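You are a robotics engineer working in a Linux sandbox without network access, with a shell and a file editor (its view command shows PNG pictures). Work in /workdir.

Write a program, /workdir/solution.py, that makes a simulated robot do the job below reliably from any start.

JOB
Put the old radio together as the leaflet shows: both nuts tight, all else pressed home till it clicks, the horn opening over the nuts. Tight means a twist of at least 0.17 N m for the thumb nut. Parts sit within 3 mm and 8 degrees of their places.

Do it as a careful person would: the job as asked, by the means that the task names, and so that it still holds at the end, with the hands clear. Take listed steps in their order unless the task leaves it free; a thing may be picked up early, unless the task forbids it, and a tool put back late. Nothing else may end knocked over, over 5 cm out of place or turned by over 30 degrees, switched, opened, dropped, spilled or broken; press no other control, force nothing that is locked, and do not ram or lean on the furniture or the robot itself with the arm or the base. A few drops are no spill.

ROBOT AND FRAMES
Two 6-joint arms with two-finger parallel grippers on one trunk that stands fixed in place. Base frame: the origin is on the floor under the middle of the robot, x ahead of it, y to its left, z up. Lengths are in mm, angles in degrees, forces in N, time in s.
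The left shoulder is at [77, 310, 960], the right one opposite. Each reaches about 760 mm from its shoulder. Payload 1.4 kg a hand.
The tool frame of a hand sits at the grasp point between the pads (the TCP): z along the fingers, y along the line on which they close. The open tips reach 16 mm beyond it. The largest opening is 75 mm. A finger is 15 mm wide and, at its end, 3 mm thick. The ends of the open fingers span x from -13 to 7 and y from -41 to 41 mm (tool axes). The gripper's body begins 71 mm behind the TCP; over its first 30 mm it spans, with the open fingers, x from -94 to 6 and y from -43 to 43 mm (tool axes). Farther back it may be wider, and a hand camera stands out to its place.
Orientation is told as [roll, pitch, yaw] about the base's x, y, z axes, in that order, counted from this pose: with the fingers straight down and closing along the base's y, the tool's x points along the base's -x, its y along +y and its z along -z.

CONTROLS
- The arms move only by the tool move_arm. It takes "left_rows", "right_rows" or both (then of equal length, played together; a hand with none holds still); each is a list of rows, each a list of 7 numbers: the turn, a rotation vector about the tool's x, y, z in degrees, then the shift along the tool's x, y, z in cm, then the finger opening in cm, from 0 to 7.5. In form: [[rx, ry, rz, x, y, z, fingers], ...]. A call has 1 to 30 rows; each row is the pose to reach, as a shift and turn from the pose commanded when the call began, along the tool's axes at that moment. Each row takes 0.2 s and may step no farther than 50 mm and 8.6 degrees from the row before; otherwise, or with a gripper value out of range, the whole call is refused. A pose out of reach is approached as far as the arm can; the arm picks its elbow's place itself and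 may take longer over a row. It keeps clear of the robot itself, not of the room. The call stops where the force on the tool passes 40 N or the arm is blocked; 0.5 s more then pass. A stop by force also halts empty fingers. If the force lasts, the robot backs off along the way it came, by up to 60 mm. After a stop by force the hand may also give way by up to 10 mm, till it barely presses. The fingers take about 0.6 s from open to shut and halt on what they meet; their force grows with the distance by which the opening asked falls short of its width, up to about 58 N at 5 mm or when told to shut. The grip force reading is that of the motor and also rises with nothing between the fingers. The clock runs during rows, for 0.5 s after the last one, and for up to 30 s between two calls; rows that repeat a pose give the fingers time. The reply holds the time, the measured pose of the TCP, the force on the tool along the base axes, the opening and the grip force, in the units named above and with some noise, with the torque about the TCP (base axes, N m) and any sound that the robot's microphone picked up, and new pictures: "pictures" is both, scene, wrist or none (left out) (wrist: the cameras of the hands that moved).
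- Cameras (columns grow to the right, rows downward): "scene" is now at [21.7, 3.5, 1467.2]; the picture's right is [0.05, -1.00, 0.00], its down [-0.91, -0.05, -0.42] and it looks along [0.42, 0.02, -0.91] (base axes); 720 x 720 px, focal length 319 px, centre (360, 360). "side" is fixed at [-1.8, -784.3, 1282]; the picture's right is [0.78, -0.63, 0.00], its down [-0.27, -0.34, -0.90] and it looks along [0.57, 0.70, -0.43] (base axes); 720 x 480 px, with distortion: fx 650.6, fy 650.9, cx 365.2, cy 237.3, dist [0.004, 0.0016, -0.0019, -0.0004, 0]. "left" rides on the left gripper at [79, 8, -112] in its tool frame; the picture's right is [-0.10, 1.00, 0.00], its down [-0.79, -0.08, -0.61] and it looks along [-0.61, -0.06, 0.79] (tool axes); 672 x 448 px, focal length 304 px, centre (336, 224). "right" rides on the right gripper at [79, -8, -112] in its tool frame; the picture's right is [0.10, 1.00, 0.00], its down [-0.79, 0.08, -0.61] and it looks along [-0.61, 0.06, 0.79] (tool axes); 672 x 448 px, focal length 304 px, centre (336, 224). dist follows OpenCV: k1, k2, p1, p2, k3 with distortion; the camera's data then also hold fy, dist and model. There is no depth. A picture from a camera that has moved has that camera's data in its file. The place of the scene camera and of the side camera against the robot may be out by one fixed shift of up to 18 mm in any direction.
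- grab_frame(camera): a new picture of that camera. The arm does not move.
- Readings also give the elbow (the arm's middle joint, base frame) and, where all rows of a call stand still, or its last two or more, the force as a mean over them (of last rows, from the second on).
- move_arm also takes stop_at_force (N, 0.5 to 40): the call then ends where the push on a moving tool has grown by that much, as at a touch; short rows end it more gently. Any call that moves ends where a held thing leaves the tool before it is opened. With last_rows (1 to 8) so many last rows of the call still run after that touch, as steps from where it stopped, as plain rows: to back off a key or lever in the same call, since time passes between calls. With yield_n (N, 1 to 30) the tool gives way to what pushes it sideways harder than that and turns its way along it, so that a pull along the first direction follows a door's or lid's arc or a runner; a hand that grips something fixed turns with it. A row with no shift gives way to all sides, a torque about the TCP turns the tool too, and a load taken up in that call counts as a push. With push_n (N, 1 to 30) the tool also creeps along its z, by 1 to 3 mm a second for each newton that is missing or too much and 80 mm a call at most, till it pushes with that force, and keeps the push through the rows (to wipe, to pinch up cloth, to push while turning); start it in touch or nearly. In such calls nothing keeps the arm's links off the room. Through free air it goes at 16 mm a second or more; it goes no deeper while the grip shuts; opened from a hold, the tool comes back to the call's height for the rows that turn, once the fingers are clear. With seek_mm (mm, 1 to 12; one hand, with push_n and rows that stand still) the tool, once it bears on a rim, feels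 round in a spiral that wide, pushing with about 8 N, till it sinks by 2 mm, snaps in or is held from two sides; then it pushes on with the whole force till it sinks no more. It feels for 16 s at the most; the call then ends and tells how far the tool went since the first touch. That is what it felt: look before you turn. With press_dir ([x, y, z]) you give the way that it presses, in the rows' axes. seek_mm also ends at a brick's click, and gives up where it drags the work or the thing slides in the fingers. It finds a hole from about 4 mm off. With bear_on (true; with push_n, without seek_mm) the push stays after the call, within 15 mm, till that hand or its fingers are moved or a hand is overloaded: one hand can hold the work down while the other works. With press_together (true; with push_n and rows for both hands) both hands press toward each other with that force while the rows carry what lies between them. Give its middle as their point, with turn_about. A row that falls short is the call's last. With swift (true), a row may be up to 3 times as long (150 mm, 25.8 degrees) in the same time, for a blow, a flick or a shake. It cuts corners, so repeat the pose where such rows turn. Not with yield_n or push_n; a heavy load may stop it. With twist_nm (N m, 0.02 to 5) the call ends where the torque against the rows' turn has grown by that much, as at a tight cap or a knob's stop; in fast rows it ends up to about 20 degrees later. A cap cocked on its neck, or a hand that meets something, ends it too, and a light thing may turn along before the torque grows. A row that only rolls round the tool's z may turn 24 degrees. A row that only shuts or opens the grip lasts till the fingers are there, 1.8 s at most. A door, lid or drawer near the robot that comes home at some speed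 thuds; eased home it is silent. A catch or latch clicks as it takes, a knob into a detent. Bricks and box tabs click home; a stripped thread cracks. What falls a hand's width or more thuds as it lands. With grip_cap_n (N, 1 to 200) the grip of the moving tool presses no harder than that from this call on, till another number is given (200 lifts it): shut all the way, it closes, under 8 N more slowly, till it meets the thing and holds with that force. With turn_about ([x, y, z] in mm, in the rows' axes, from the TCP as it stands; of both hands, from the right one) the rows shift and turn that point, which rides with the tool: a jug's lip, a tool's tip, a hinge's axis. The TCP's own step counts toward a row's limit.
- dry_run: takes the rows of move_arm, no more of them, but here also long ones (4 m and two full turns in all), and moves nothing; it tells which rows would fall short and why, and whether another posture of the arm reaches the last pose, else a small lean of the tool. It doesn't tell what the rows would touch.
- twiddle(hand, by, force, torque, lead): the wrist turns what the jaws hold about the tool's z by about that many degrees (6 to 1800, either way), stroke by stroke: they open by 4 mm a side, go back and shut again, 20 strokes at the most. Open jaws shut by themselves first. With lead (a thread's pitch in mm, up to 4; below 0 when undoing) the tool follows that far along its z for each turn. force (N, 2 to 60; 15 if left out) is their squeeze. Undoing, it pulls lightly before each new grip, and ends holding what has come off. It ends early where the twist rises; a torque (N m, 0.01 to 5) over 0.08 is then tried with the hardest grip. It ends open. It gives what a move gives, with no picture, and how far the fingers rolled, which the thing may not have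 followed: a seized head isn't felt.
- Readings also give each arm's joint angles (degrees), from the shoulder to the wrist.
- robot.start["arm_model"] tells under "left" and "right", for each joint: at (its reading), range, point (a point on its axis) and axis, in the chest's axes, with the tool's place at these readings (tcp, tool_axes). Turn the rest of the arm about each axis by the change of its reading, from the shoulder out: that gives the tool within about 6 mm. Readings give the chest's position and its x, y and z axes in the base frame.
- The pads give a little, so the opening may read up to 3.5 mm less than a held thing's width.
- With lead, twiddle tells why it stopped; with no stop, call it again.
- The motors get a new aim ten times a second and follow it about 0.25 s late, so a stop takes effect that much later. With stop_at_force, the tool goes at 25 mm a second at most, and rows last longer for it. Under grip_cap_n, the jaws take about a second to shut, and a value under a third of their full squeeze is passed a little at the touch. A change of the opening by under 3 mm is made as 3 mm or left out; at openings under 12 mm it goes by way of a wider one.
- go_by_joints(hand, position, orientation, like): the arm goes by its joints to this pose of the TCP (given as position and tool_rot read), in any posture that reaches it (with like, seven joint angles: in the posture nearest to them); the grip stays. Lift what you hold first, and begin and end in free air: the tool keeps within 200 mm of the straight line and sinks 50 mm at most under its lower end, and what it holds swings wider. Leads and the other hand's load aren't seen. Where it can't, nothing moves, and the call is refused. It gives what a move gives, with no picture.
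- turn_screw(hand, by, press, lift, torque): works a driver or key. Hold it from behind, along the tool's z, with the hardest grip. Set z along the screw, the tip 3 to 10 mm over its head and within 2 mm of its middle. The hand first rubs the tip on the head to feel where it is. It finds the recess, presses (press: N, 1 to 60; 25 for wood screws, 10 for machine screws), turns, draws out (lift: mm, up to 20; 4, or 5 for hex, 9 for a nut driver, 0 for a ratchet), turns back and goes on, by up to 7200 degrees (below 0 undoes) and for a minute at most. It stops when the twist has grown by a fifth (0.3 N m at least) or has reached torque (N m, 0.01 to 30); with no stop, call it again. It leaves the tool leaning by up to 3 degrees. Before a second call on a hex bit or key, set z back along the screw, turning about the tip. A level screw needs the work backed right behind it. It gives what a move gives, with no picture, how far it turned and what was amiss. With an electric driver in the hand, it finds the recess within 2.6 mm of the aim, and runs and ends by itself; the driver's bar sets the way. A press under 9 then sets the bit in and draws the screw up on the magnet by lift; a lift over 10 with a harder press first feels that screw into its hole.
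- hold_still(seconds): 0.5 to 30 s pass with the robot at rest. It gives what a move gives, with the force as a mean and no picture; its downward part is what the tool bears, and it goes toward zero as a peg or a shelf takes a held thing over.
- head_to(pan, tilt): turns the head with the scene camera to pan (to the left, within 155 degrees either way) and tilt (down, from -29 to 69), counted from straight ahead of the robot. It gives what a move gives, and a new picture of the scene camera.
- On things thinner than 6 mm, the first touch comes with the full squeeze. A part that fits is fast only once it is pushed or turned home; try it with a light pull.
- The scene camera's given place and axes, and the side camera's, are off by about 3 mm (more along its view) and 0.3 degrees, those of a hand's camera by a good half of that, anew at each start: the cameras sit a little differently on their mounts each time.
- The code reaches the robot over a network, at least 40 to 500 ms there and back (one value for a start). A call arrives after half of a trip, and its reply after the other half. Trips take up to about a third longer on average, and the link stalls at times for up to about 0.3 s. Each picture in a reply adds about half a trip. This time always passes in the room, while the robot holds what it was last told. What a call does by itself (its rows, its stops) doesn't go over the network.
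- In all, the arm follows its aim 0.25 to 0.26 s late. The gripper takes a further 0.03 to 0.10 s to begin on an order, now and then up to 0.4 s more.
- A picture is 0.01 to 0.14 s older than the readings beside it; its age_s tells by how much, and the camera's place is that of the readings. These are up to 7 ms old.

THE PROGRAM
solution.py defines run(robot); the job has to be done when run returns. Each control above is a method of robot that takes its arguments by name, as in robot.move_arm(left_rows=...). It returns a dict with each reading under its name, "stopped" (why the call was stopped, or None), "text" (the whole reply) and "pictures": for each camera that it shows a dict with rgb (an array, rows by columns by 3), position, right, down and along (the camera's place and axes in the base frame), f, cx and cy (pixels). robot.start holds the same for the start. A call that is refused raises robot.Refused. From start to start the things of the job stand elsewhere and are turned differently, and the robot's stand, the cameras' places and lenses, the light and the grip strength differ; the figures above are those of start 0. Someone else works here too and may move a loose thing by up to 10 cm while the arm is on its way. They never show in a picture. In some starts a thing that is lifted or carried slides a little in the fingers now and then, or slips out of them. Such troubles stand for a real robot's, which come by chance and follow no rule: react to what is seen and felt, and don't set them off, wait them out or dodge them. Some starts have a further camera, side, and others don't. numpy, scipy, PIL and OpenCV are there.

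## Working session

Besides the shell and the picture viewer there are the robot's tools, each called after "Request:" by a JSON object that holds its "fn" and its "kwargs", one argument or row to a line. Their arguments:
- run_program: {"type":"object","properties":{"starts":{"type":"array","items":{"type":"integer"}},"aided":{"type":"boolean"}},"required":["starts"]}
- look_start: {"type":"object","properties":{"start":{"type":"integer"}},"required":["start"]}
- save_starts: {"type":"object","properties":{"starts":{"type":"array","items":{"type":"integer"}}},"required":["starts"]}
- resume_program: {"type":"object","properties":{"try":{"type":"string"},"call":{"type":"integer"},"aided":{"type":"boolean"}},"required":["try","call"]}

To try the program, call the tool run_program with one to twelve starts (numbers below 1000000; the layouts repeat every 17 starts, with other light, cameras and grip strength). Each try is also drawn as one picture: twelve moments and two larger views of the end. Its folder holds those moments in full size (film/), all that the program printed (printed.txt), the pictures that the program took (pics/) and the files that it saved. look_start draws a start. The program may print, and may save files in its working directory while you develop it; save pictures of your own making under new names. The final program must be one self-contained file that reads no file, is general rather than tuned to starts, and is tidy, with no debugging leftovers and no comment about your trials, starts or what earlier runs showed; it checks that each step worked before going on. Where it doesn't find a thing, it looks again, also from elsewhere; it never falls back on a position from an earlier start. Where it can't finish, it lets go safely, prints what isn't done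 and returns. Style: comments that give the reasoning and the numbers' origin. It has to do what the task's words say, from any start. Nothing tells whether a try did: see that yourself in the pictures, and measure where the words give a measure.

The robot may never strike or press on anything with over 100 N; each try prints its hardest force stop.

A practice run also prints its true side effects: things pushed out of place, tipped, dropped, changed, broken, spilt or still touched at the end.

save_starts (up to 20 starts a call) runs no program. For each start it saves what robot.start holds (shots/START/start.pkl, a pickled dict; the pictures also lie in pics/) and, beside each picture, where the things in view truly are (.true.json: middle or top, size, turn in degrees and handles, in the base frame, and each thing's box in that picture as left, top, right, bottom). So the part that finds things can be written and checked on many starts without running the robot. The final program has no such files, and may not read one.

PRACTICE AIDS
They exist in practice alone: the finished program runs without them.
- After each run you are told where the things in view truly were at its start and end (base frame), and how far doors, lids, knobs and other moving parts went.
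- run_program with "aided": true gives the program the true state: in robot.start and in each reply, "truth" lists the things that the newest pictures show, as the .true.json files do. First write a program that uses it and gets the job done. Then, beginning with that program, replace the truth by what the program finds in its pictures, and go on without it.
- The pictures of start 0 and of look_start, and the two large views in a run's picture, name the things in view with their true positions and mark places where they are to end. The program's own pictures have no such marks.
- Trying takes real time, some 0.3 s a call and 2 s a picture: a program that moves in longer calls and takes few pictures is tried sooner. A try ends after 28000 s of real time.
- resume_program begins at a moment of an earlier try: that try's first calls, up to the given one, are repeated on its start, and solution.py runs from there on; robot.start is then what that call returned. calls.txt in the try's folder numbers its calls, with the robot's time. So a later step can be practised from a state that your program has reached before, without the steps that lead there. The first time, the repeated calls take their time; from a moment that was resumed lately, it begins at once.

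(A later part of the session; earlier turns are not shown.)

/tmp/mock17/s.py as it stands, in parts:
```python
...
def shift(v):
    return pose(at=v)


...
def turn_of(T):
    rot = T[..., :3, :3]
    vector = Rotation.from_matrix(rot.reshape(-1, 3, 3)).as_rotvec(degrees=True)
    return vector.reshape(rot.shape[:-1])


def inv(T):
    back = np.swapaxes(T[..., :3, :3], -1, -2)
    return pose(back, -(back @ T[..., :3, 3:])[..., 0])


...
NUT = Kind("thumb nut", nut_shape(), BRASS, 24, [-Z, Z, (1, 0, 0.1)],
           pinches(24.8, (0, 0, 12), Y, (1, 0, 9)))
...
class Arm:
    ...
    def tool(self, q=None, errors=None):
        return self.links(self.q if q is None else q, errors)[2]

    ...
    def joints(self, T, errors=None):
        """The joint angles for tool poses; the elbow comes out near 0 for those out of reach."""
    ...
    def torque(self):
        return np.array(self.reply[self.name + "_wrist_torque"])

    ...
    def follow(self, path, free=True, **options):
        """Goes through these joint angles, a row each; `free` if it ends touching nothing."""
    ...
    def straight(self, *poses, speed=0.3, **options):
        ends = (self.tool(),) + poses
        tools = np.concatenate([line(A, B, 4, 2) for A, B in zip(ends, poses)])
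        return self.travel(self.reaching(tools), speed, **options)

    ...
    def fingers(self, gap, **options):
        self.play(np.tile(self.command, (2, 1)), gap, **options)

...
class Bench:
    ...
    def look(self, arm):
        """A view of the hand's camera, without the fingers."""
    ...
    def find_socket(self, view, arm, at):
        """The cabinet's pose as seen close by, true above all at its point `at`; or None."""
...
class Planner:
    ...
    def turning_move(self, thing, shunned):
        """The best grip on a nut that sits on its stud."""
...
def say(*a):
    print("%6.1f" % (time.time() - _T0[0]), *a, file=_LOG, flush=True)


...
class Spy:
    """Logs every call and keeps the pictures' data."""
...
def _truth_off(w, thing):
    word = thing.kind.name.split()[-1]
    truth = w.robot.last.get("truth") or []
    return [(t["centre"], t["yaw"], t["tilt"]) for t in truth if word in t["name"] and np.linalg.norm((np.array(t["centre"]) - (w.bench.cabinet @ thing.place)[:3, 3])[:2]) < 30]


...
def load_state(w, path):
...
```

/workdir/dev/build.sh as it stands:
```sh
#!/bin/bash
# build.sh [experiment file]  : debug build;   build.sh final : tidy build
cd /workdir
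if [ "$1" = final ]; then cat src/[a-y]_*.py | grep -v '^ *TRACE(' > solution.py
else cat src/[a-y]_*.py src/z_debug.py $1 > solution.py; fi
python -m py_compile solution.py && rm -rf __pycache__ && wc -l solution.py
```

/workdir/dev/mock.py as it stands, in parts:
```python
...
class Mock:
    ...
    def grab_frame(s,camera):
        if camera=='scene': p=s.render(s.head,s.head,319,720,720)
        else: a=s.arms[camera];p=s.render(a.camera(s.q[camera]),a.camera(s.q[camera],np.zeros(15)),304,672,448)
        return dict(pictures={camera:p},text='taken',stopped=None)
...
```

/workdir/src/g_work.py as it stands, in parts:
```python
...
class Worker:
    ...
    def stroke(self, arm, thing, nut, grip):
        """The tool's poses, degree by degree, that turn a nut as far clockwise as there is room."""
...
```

View /workdir/v/a.png

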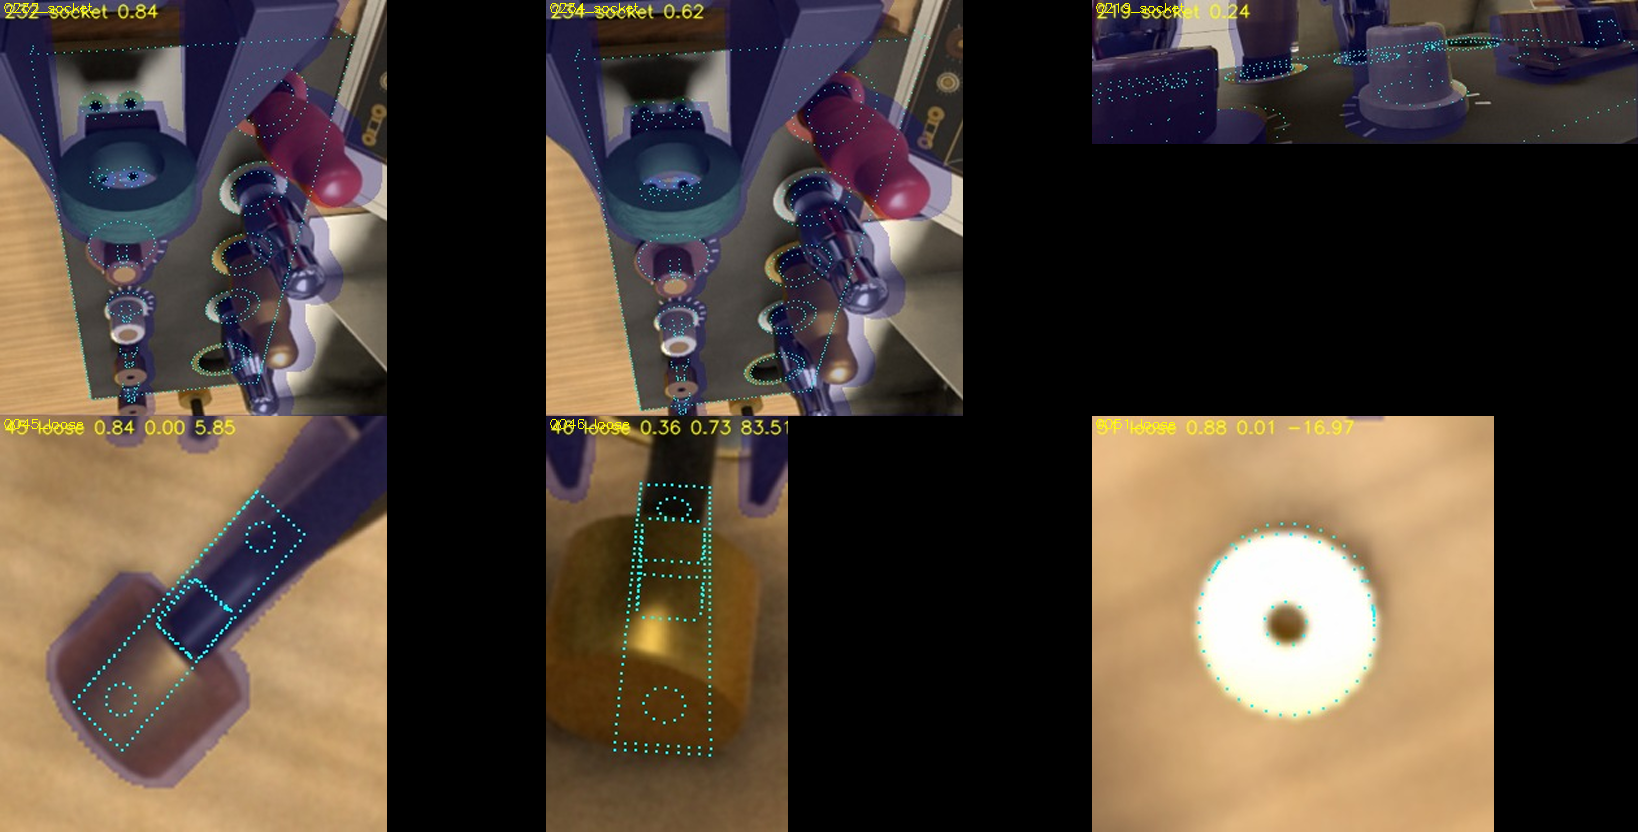

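View /workdir/v/b.png

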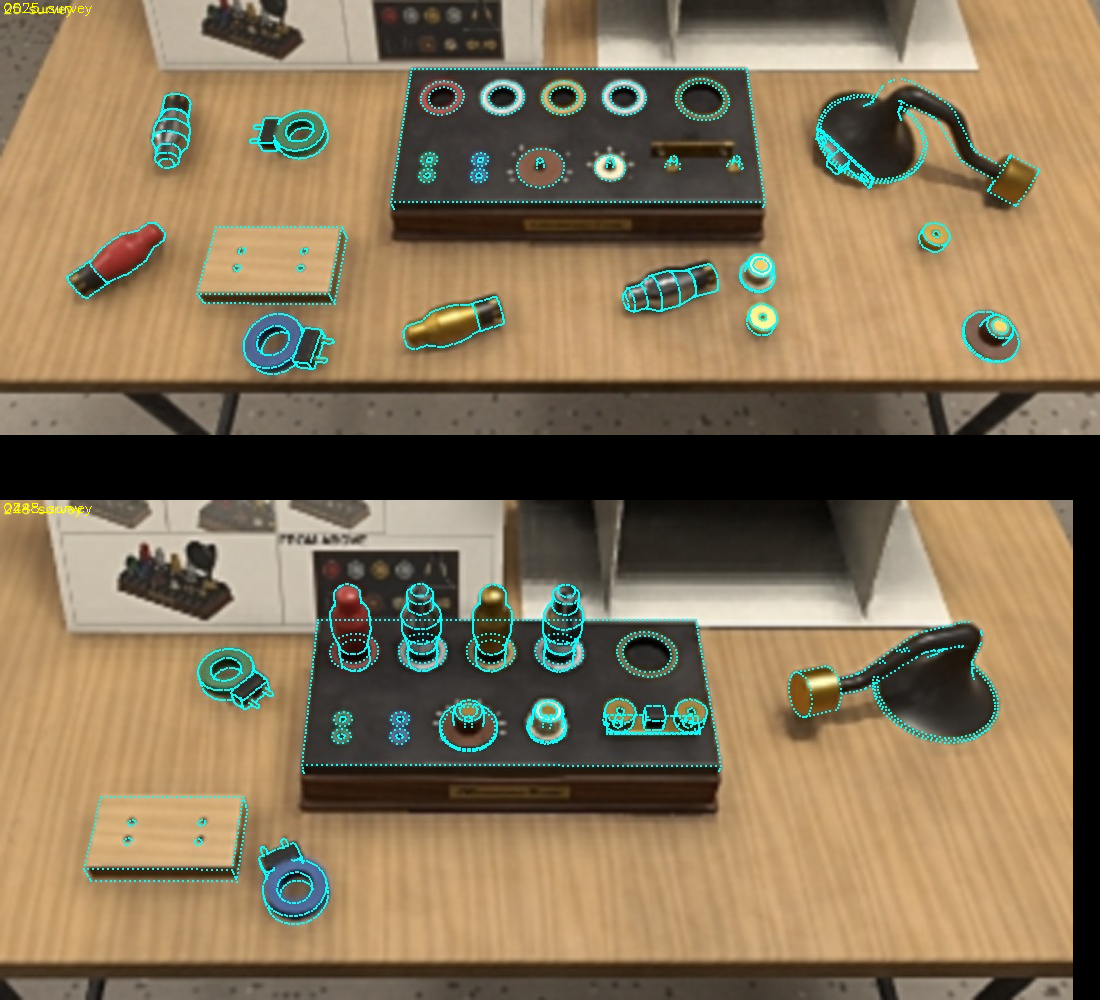

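```bash
cd /workdir && grep -E "^=== 1(5[0-9]|6[0-2]) " runs/016_start3/replies.txt; cat > dev/x7.py <<'E'


def run(robot):
    w = Worker(Spy(robot))
    load_state(w, "/workdir/runs/016_start3/state_done1.pkl")
    for a in w.arms:
        a.aim = a.command = a.q
    b, thing = w.bench, w.bench.things[1]
    move = w.planner.turning_move(thing, 0)
    arm = move.arm
    place, grip, width = inv(b.cabinet) @ move.end, NUT.grips[move.grip], NUT.widths[move.grip]
    arm.gap = 33
    cabinet = b.find_socket(b.look(arm), arm, place[:3, 3])
    nut = shift(0.5 * Z) @ cabinet @ place
    tools = w.stroke(arm, thing, nut, grip)
    arm.straight(shift(14 * Z) @ tools[0], tools[0], speed=0.4)
    arm.fingers(0, grip_cap_n=200)
    path = arm.joints(tools)
    for at in range(2, len(path), 2):
        arm.follow(path[[at, at, at]], free=False)
        r = arm.reply
        truth = ""
        if at % 4 == 0:
            w.robot.grab_frame(camera=arm.name)
            truth = _truth_off(w, thing)
        say(at, "hand %.1f" % -turn_of(arm.tool() @ inv(tools[0]))[2], "T", r["right_wrist_torque"], "lag", np.round(arm.command - arm.q, 2).tolist(), "gap", arm.opening, r["right_grasp_force"], arm.heard, truth, [k for k in r if "mean" in k])
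        if arm.heard or arm.torque[2] > 2:
            break
    arm.fingers(33)
E
dev/build.sh dev/x7.py
```

```text
=== 150 move_arm {'right_rows': 4}
=== 151 grab_frame {'camera': 'right'}
=== 152 move_arm {'right_rows': 15, 'swift': True}
=== 153 move_arm {'right_rows': 4}
=== 154 move_arm {'right_rows': 2, 'grip_cap_n': 16}
=== 155 move_arm {'right_rows': 28, 'twist_nm': 0.15}
=== 156 move_arm {'right_rows': 2, 'grip_cap_n': 200}
=== 157 move_arm {'right_rows': 4}
=== 158 grab_frame {'camera': 'right'}
=== 159 move_arm {'right_rows': 15, 'swift': True}
=== 160 move_arm {'right_rows': 4}
=== 161 move_arm {'right_rows': 2, 'grip_cap_n': 16}
=== 162 move_arm {'right_rows': 28, 'twist_nm': 0.15}
2433 solution.py
```

Request:
{"fn": "resume_program", "kwargs": {
  "try": "016_start3",
  "call": 159,
  "aided": true
}}

```text
start 3: the program ran to its end; ended at 534 s after 139 calls; force stops 0; side effects: none; picture: runs/017_start3/film.png
truly, at the start (base frame, mm): radio cabinet middle [536.0, -20.0, 779.0], turned -90.0 degrees; brass link middle [448.0, -253.0, 749.0], turned 37.0 degrees; thumb nut middle [381.0, -201.0, 748.0], turned -16.0 degrees; thumb nut middle [452.0, -355.0, 748.0], turned 131.0 degrees; radio knob middle [371.0, -67.0, 751.0], turned -130.0 degrees; radio knob middle [379.0, -287.0, 751.0], turned -81.0 degrees; radio valve middle [570.0, 262.0, 757.0], turned 27.0 degrees; radio valve middle [515.0, 448.0, 757.0], turned 11.0 degrees; radio valve middle [395.0, 144.0, 757.0], turned 96.0 degrees; radio valve middle [316.0, 277.0, 757.0], turned 48.0 degrees; tuning coil middle [492.0, 365.0, 748.0], turned 143.0 degrees; tuning coil middle [489.0, 262.0, 748.0], turned 139.0 degrees; speaker horn middle [555.0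, -338.0, 841.0], turned -97.0 degrees; coil holder middle [420.0, 295.0, 750.0], turned -90.0 degrees
truly, at the end (base frame, mm): radio cabinet middle [536.0, -20.0, 779.0], turned -91.0 degrees; brass link middle [493.0, -136.0, 817.0], turned 89.0 degrees; thumb nut middle [493.0, -108.0, 819.0], turned 0.0 degrees; thumb nut middle [452.0, -355.0, 748.0], turned 131.0 degrees; radio knob middle [371.0, -67.0, 751.0], turned -130.0 degrees; radio knob middle [379.0, -287.0, 751.0], turned -81.0 degrees; radio valve middle [570.0, 262.0, 757.0], turned 27.0 degrees; radio valve middle [515.0, 448.0, 757.0], turned 11.0 degrees; radio valve middle [395.0, 144.0, 757.0], turned 96.0 degrees; radio valve middle [316.0, 277.0, 757.0], turned 48.0 degrees; tuning coil middle [492.0, 365.0, 748.0], turned 143.0 degrees; tuning coil middle [489.0, 262.0, 748.0], turned 139.0 degrees; speaker horn middle [555.0, -338.0, 841.0], turned -97.0 degrees; latch leaflet middle [759.0, -220.0, 873.0], turned 90.0 degrees; coil holder middle [420.0, 295.0, 750.0], turned -90.0 degrees; radio leaflet middle [755.0, 253.0, 873.0], turned -89.0 degrees
```

```bash
cd /workdir && cat $(ls -d runs/* | tail -1)/log.txt | grep -v look | cut -c1-220
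```

```text
 310.4    socket #1 0.82 [526.5 -18.7 808.5] z [-0.0, -0.0, 1.0]
 314.0 2 hand 1.1 T [0.05, -0.29, 0.11] lag [-0.05, -0.37, 0.28, -0.27, -0.31, 1.12] gap 22.4 52.6   ['left_mean force', 'right_mean force']
 316.7 4 hand 2.7 T [0.15, -0.25, 0.09] lag [-0.01, -0.69, 0.88, -0.88, -0.32, 1.48] gap 22.4 53.4  [([493.0, -108.0, 819.0], 80.0, 0)] ['left_mean force', 'right_mean force']
 318.5 6 hand 5.2 T [0.08, -0.38, 0.04] lag [0.04, -0.64, 0.8, -0.73, -0.34, 0.99] gap 22.4 52.6   ['left_mean force', 'right_mean force']
 321.0 8 hand 7.6 T [-0.15, 0.19, 0.06] lag [0.07, -0.4, 0.34, -0.23, -0.33, 0.65] gap 22.4 52.9  [([493.0, -108.0, 819.0], 75.0, 0)] ['left_mean force', 'right_mean force']
 323.5 10 hand 9.4 T [-0.13, 0.49, 0.08] lag [-0.04, -0.48, 0.5, -0.39, -0.3, 0.77] gap 22.4 53.0   ['left_mean force', 'right_mean force']
 327.0 12 hand 11.4 T [-0.09, 0.2, 0.08] lag [-0.03, -0.48, 0.51, -0.39, -0.34, 0.68] gap 22.4 52.9  [([493.0, -108.0, 819.0], 71.0, 0)] ['left_mean force', 'right_mean force']
 329.3 14 hand 13.6 T [-0.17, 0.38, 0.02] lag [-0.09, -0.37, 0.27, -0.13, -0.34, 0.49] gap 22.4 52.5   ['left_mean force', 'right_mean force']
 332.3 16 hand 14.7 T [0.01, -0.11, 0.09] lag [-0.01, -0.61, 0.71, -0.71, -0.57, 1.43] gap 22.4 53.2  [([493.0, -108.0, 819.0], 68.0, 0)] ['left_mean force', 'right_mean force']
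 334.1 18 hand 17.4 T [-0.13, 0.42, 0.08] lag [-0.07, -0.42, 0.39, -0.28, -0.37, 0.64] gap 22.4 53.2   ['left_mean force', 'right_mean force']
 336.8 20 hand 18.9 T [0.07, -0.27, 0.12] lag [0.04, -0.67, 0.85, -0.81, -0.48, 1.31] gap 22.4 53.4  [([493.0, -108.0, 819.0], 64.0, 0)] ['left_mean force', 'right_mean force']
 338.4 22 hand 20.9 T [0.2, -0.28, 0.06] lag [0.03, -0.47, 0.43, -0.36, -0.53, 1.23] gap 22.4 52.5   ['left_mean force', 'right_mean force']
 341.0 24 hand 22.9 T [0.07, -0.32, 0.13] lag [0.07, -0.58, 0.64, -0.59, -0.55, 1.32] gap 22.4 53.2  [([493.0, -108.0, 819.0], 60.0, 0)] ['left_mean force', 'right_mean force']
 342.7 26 hand 24.5 T [0.01, -0.21, 0.12] lag [0.07, -0.79, 1.03, -1.04, -0.55, 1.68] gap 22.4 52.9   ['left_mean force', 'right_mean force']
 344.9 28 hand 27.1 T [-0.04, 0.05, 0.15] lag [0.0, -0.37, 0.23, -0.11, -0.48, 1.0] gap 22.4 53.2  [([493.0, -108.0, 819.0], 56.0, 0)] ['left_mean force', 'right_mean force']
 346.5 30 hand 28.8 T [0.06, -0.23, 0.13] lag [-0.06, -0.6, 0.65, -0.49, -0.55, 1.28] gap 22.4 52.8   ['left_mean force', 'right_mean force']
 348.8 32 hand 30.6 T [0.06, -0.08, 0.14] lag [-0.04, -0.52, 0.52, -0.39, -0.58, 1.48] gap 22.4 53.6  [([493.0, -108.0, 819.0], 52.0, 0)] ['left_mean force', 'right_mean force']
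 350.3 34 hand 32.6 T [-0.04, 0.04, 0.18] lag [-0.09, -0.55, 0.59, -0.45, -0.53, 1.45] gap 22.4 53.4   ['left_mean force', 'right_mean force']
 352.6 36 hand 34.5 T [-0.11, 0.21, 0.15] lag [-0.06, -0.54, 0.57, -0.44, -0.61, 1.58] gap 22.4 52.8  [([493.0, -108.0, 819.0], 48.0, 0)] ['left_mean force', 'right_mean force']
 354.1 38 hand 36.5 T [0.07, -0.17, 0.21] lag [-0.08, -0.59, 0.61, -0.46, -0.56, 1.58] gap 22.4 52.9   ['left_mean force', 'right_mean force']
 356.5 40 hand 38.4 T [0.0, 0.0, 0.24] lag [-0.09, -0.56, 0.58, -0.45, -0.48, 1.66] gap 22.4 52.8  [([493.0, -108.0, 819.0], 44.0, 0)] ['left_mean force', 'right_mean force']
 358.0 42 hand 40.2 T [-0.04, 0.1, 0.28] lag [-0.11, -0.61, 0.69, -0.59, -0.49, 1.87] gap 22.4 52.8   ['left_mean force', 'right_mean force']
 361.0 44 hand 41.8 T [0.09, -0.19, 0.28] lag [-0.1, -0.62, 0.7, -0.63, -0.64, 2.26] gap 22.4 53.2  [([493.0, -108.0, 819.0], 41.0, 0)] ['left_mean force', 'right_mean force']
 362.8 46 hand 43.8 T [-0.03, 0.0, 0.27] lag [0.01, -0.46, 0.4, -0.38, -0.77, 2.35] gap 22.4 52.9   ['left_mean force', 'right_mean force']
 365.2 48 hand 45.6 T [0.14, 0.08, 0.4] lag [-0.16, -0.47, 0.43, -0.37, -0.66, 2.38] gap 22.4 53.0  [([493.0, -108.0, 819.0], 37.0, 0)] ['left_mean force', 'right_mean force']
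 366.8 50 hand 47.4 T [0.02, 0.04, 0.39] lag [0.07, -0.19, -0.11, 0.18, -0.91, 2.72] gap 22.4 52.8   ['left_mean force', 'right_mean force']
 369.3 52 hand 49.2 T [0.15, 0.05, 0.46] lag [-0.05, -0.22, -0.08, 0.14, -0.89, 2.82] gap 22.4 52.6  [([493.0, -108.0, 819.0], 34.0, 0)] ['left_mean force', 'right_mean force']
 371.3 54 hand 51.1 T [0.24, 0.12, 0.49] lag [-0.13, -0.44, 0.28, -0.2, -0.74, 2.9] gap 22.4 52.9   ['left_mean force', 'right_mean force']
 373.7 56 hand 52.8 T [-0.02, 0.11, 0.45] lag [-0.04, -0.24, -0.11, 0.17, -0.98, 3.23] gap 22.4 53.5  [([493.0, -108.0, 819.0], 31.0, 0)] ['left_mean force', 'right_mean force']
 375.3 58 hand 54.8 T [0.21, 0.26, 0.57] lag [-0.14, -0.34, 0.14, -0.07, -0.86, 3.18] gap 22.4 53.0   ['left_mean force', 'right_mean force']
 377.8 60 hand 56.6 T [0.04, 0.17, 0.59] lag [-0.09, -0.23, -0.13, 0.22, -0.98, 3.4] gap 22.4 52.9  [([493.0, -108.0, 819.0], 27.0, 0)] ['left_mean force', 'right_mean force']
 379.5 62 hand 58.1 T [-0.09, 0.2, 0.64] lag [0.03, -0.27, 0.01, -0.0, -1.25, 4.01] gap 22.4 53.1   ['left_mean force', 'right_mean force']
 382.0 64 hand 60.0 T [0.15, 0.12, 0.71] lag [0.01, -0.23, -0.11, 0.15, -1.27, 4.08] gap 22.4 52.9  [([493.0, -108.0, 819.0], 24.0, 0)] ['left_mean force', 'right_mean force']
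 383.7 66 hand 61.6 T [0.13, 0.17, 0.77] lag [-0.0, -0.28, 0.02, 0.02, -1.36, 4.46] gap 22.4 52.9   ['left_mean force', 'right_mean force']
 386.3 68 hand 63.5 T [0.18, 0.2, 0.79] lag [-0.02, -0.44, 0.3, -0.23, -1.37, 4.47] gap 22.4 53.1  [([493.0, -108.0, 819.0], 21.0, 0)] ['left_mean force', 'right_mean force']
 388.0 70 hand 65.2 T [0.21, 0.1, 0.81] lag [-0.04, -0.47, 0.37, -0.28, -1.43, 4.76] gap 22.4 53.1   ['left_mean force', 'right_mean force']
 390.3 72 hand 67.1 T [0.31, 0.28, 0.82] lag [-0.06, -0.52, 0.47, -0.35, -1.42, 4.85] gap 22.4 52.9  [([493.0, -108.0, 819.0], 18.0, 0)] ['left_mean force', 'right_mean force']
 391.9 74 hand 68.9 T [0.2, 0.17, 0.84] lag [-0.07, -0.65, 0.65, -0.5, -1.43, 5.04] gap 22.4 53.1   ['left_mean force', 'right_mean force']
 394.1 76 hand 70.6 T [0.0, 0.16, 0.88] lag [0.09, -0.57, 0.54, -0.39, -1.58, 5.48] gap 22.4 52.9  [([493.0, -108.0, 819.0], 15.0, 0)] ['left_mean force', 'right_mean force']
 395.6 78 hand 72.5 T [0.07, 0.2, 0.9] lag [-0.04, -0.56, 0.55, -0.41, -1.53, 5.47] gap 22.4 52.3   ['left_mean force', 'right_mean force']
 398.0 80 hand 74.2 T [0.07, 0.26, 0.94] lag [-0.04, -0.6, 0.64, -0.46, -1.6, 5.76] gap 22.4 52.9  [([493.0, -108.0, 819.0], 12.0, 0)] ['left_mean force', 'right_mean force']
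 399.7 82 hand 76.3 T [0.11, 0.2, 0.99] lag [-0.04, -0.56, 0.54, -0.28, -1.64, 5.67] gap 22.8 52.9   ['left_mean force', 'right_mean force']
 402.4 84 hand 78.4 T [0.13, 0.13, 1.0] lag [-0.08, -0.53, 0.46, -0.04, -1.55, 5.56] gap 22.8 53.0  [([493.0, -108.0, 819.0], 10.0, 0)] ['left_mean force', 'right_mean force']
 403.8 86 hand 80.3 T [0.11, 0.27, 0.9] lag [-0.01, -0.29, 0.11, 0.33, -1.58, 5.73] gap 22.8 52.8   ['left_mean force', 'right_mean force']
 405.9 88 hand 82.6 T [-0.01, 0.27, 0.9] lag [-0.04, -0.19, 0.12, 0.34, -1.41, 5.44] gap 23.1 53.1  [([493.0, -108.0, 819.0], 9.0, 0)] ['left_mean force', 'right_mean force']
 407.4 90 hand 84.6 T [0.01, 0.11, 0.89] lag [-0.07, -0.26, 0.23, 0.28, -1.42, 5.34] gap 23.4 53.0   ['left_mean force', 'right_mean force']
 409.6 92 hand 87.0 T [0.08, 0.07, 0.86] lag [-0.03, -0.23, 0.18, 0.28, -1.34, 5.01] gap 23.4 52.8  [([493.0, -108.0, 819.0], 8.0, 0)] ['left_mean force', 'right_mean force']
 411.2 94 hand 89.0 T [0.03, 0.11, 0.81] lag [-0.08, -0.34, 0.36, 0.11, -1.29, 4.98] gap 23.4 53.1   ['left_mean force', 'right_mean force']
 413.4 96 hand 91.0 T [0.01, 0.06, 0.77] lag [0.03, -0.34, 0.31, 0.18, -1.45, 5.01] gap 23.4 52.7  [([493.0, -108.0, 819.0], 7.0, 0)] ['left_mean force', 'right_mean force']
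 414.9 98 hand 93.4 T [0.0, 0.11, 0.76] lag [0.04, -0.3, 0.24, 0.18, -1.37, 4.65] gap 23.8 53.1   ['left_mean force', 'right_mean force']
 417.1 100 hand 95.7 T [0.16, 0.14, 0.65] lag [-0.16, -0.32, 0.31, 0.04, -0.99, 4.29] gap 23.8 52.6  [([493.0, -108.0, 819.0], 7.0, 0)] ['left_mean force', 'right_mean force']
 419.3 102 hand 98.2 T [0.16, 0.02, 0.66] lag [-0.07, -0.25, 0.22, 0.06, -1.07, 3.83] gap 23.8 52.8   ['left_mean force', 'right_mean force']
 422.3 104 hand 100.3 T [0.18, 0.04, 0.57] lag [-0.19, -0.29, 0.26, -0.01, -0.87, 3.62] gap 23.8 52.6  [([493.0, -108.0, 819.0], 6.0, 0)] ['left_mean force', 'right_mean force']
 423.9 106 hand 102.8 T [0.06, 0.03, 0.55] lag [-0.13, -0.31, 0.31, -0.17, -0.91, 3.21] gap 23.8 53.0   ['left_mean force', 'right_mean force']
 426.2 108 hand 104.9 T [0.19, 0.02, 0.55] lag [-0.12, -0.41, 0.54, -0.42, -0.88, 3.12] gap 23.8 53.0  [([493.0, -108.0, 819.0], 6.0, 0)] ['left_mean force', 'right_mean force']
 428.5 110 hand 106.9 T [0.22, 0.05, 0.45] lag [-0.16, -0.36, 0.4, -0.17, -0.76, 3.11] gap 23.4 52.6   ['left_mean force', 'right_mean force']
 431.6 112 hand 109.4 T [0.2, 0.01, 0.42] lag [-0.12, -0.37, 0.42, -0.14, -0.69, 2.6] gap 23.4 52.9  [([493.0, -108.0, 819.0], 6.0, 0)] ['left_mean force', 'right_mean force']
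 433.3 114 hand 111.5 T [0.27, 0.03, 0.34] lag [-0.18, -0.07, -0.08, 0.37, -0.64, 2.52] gap 23.1 52.7   ['left_mean force', 'right_mean force']
 435.6 116 hand 113.8 T [0.12, 0.13, 0.34] lag [-0.18, -0.18, 0.14, 0.16, -0.5, 2.23] gap 23.1 53.5  [([493.0, -108.0, 819.0], 6.0, 0)] ['left_mean force', 'right_mean force']
 437.2 118 hand 116.3 T [0.12, -0.01, 0.26] lag [-0.09, -0.36, 0.38, 0.07, -0.48, 1.77] gap 22.8 53.2   ['left_mean force', 'right_mean force']
 439.6 120 hand 118.5 T [0.2, -0.15, 0.25] lag [-0.07, -0.4, 0.44, 0.05, -0.33, 1.6] gap 22.4 53.2  [([493.0, -108.0, 819.0], 6.0, 0)] ['left_mean force', 'right_mean force']
 441.5 122 hand 119.8 T [0.22, 0.13, 0.38] lag [-0.09, -0.29, 0.24, 0.35, -0.42, 2.3] gap 22.4 53.3   ['left_mean force', 'right_mean force']
 444.3 124 hand 121.2 T [0.29, -0.01, 0.5] lag [-0.04, -0.52, 0.65, 0.1, -0.62, 2.99] gap 22.0 52.8  [([493.0, -108.0, 819.0], 5.0, 0)] ['left_mean force', 'right_mean force']
 446.1 126 hand 122.3 T [0.07, 0.19, 0.6] lag [-0.12, -0.3, 0.19, 0.71, -0.53, 3.86] gap 22.0 53.4   ['left_mean force', 'right_mean force']
 450.8 128 hand 123.8 T [0.07, 0.28, 0.63] lag [-0.08, -0.14, -0.05, 0.97, -0.68, 4.42] gap 22.4 53.2  [([493.0, -108.0, 819.0], 5.0, 0)] ['left_mean force', 'right_mean force']
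 452.5 130 hand 125.2 T [0.37, 0.01, 0.82] lag [-0.0, -0.41, 0.43, 0.62, -0.92, 5.04] gap 22.4 52.5   ['left_mean force', 'right_mean force']
 454.9 132 hand 126.5 T [0.17, 0.19, 0.97] lag [-0.0, -0.34, 0.28, 0.89, -1.03, 5.75] gap 22.4 52.9  [([493.0, -108.0, 819.0], 4.0, 0)] ['left_mean force', 'right_mean force']
 456.6 134 hand 128.6 T [0.11, 0.19, 0.95] lag [-0.02, -0.28, 0.17, 0.95, -1.0, 5.67] gap 22.8 52.9   ['left_mean force', 'right_mean force']
 458.8 136 hand 130.7 T [0.13, 0.19, 0.9] lag [0.02, -0.43, 0.52, 0.58, -1.07, 5.58] gap 22.8 52.8  [([493.0, -108.0, 819.0], 3.0, 0)] ['left_mean force', 'right_mean force']
 460.4 138 hand 133.0 T [0.14, 0.17, 0.83] lag [-0.11, -0.36, 0.4, 0.64, -0.64, 5.28] gap 23.1 53.0   ['left_mean force', 'right_mean force']
 462.7 140 hand 135.1 T [0.14, 0.11, 0.86] lag [-0.09, -0.24, 0.21, 0.78, -0.67, 5.14] gap 23.1 52.9  [([493.0, -108.0, 819.0], 2.0, 0)] ['left_mean force', 'right_mean force']
 464.2 142 hand 137.4 T [0.06, 0.16, 0.75] lag [-0.09, -0.21, 0.1, 0.76, -0.68, 4.85] gap 23.4 53.0   ['left_mean force', 'right_mean force']
 466.9 144 hand 139.9 T [0.17, 0.05, 0.75] lag [-0.09, -0.31, 0.28, 0.48, -0.53, 4.33] gap 23.4 52.9  [([493.0, -108.0, 819.0], 2.0, 0)] ['left_mean force', 'right_mean force']
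 468.5 146 hand 142.2 T [0.3, -0.11, 0.74] lag [-0.2, -0.33, 0.29, 0.4, -0.46, 3.93] gap 23.8 52.9   ['left_mean force', 'right_mean force']
 470.7 148 hand 144.2 T [0.18, 0.06, 0.66] lag [-0.27, -0.22, 0.09, 0.57, -0.36, 3.89] gap 23.8 53.1  [([493.0, -108.0, 819.0], 1.0, 0)] ['left_mean force', 'right_mean force']
 472.2 150 hand 146.1 T [0.13, 0.04, 0.63] lag [-0.19, -0.07, -0.14, 0.78, -0.49, 4.02] gap 23.8 53.3   ['left_mean force', 'right_mean force']
 474.4 152 hand 148.7 T [0.09, 0.04, 0.59] lag [-0.28, -0.16, 0.06, 0.48, -0.38, 3.32] gap 23.8 53.4  [([493.0, -108.0, 819.0], 1.0, 0)] ['left_mean force', 'right_mean force']
 475.9 154 hand 150.8 T [0.15, 0.01, 0.55] lag [-0.26, -0.39, 0.49, 0.06, -0.48, 3.27] gap 23.8 52.5   ['left_mean force', 'right_mean force']
 478.3 156 hand 152.8 T [0.13, 0.0, 0.55] lag [-0.26, -0.01, -0.25, 0.75, -0.45, 3.2] gap 23.8 52.6  [([493.0, -108.0, 819.0], 1.0, 0)] ['left_mean force', 'right_mean force']
 480.0 158 hand 155.1 T [0.13, 0.01, 0.53] lag [-0.25, -0.16, 0.05, 0.48, -0.38, 2.98] gap 23.8 53.2   ['left_mean force', 'right_mean force']
 482.4 160 hand 157.2 T [0.17, -0.05, 0.51] lag [-0.22, -0.25, 0.25, 0.31, -0.32, 2.9] gap 23.4 53.1  [([493.0, -108.0, 819.0], 0.0, 0)] ['left_mean force', 'right_mean force']
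 484.4 162 hand 159.7 T [0.12, 0.01, 0.39] lag [-0.34, -0.08, -0.06, 0.5, 0.01, 2.25] gap 23.4 52.6   ['left_mean force', 'right_mean force']
 487.4 164 hand 161.7 T [0.07, -0.05, 0.35] lag [-0.31, -0.18, 0.01, 0.5, 0.16, 2.27] gap 23.4 52.6  [([493.0, -108.0, 819.0], 0.0, 0)] ['left_mean force', 'right_mean force']
 490.1 166 hand 164.0 T [0.04, 0.04, 0.29] lag [-0.27, -0.21, 0.06, 0.43, 0.3, 2.01] gap 23.1 53.0   ['left_mean force', 'right_mean force']
 493.7 168 hand 166.3 T [0.1, 0.03, 0.25] lag [-0.35, -0.37, 0.33, 0.11, 0.46, 1.58] gap 22.8 53.0  [([493.0, -108.0, 819.0], 0.0, 0)] ['left_mean force', 'right_mean force']
 496.0 170 hand 168.7 T [0.15, -0.19, 0.21] lag [-0.13, -0.63, 0.86, -0.39, 0.25, 1.42] gap 22.4 53.1   ['left_mean force', 'right_mean force']
 499.1 172 hand 169.6 T [0.17, -0.14, 0.41] lag [-0.16, -0.43, 0.48, 0.14, 0.49, 2.57] gap 22.4 52.7  [([493.0, -108.0, 819.0], 0.0, 0)] ['left_mean force', 'right_mean force']
 501.7 174 hand 171.4 T [0.1, -0.05, 0.43] lag [-0.3, -0.54, 0.71, -0.12, 0.76, 2.61] gap 22.4 52.8   ['left_mean force', 'right_mean force']
 504.4 176 hand 172.9 T [0.09, -0.1, 0.55] lag [-0.34, -0.68, 0.99, -0.31, 0.81, 3.14] gap 22.4 53.5  [([493.0, -108.0, 819.0], 0.0, 0)] ['left_mean force', 'right_mean force']
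 507.3 178 hand 174.1 T [0.03, -0.11, 0.68] lag [-0.18, -0.42, 0.49, 0.25, 0.79, 4.15] gap 22.4 53.3   ['left_mean force', 'right_mean force']
 510.6 180 hand 175.5 T [0.13, 0.26, 0.82] lag [-0.29, -0.44, 0.61, 0.19, 0.85, 4.72] gap 22.4 52.9  [([493.0, -108.0, 819.0], 0.0, 0)] ['left_mean force', 'right_mean force']
```

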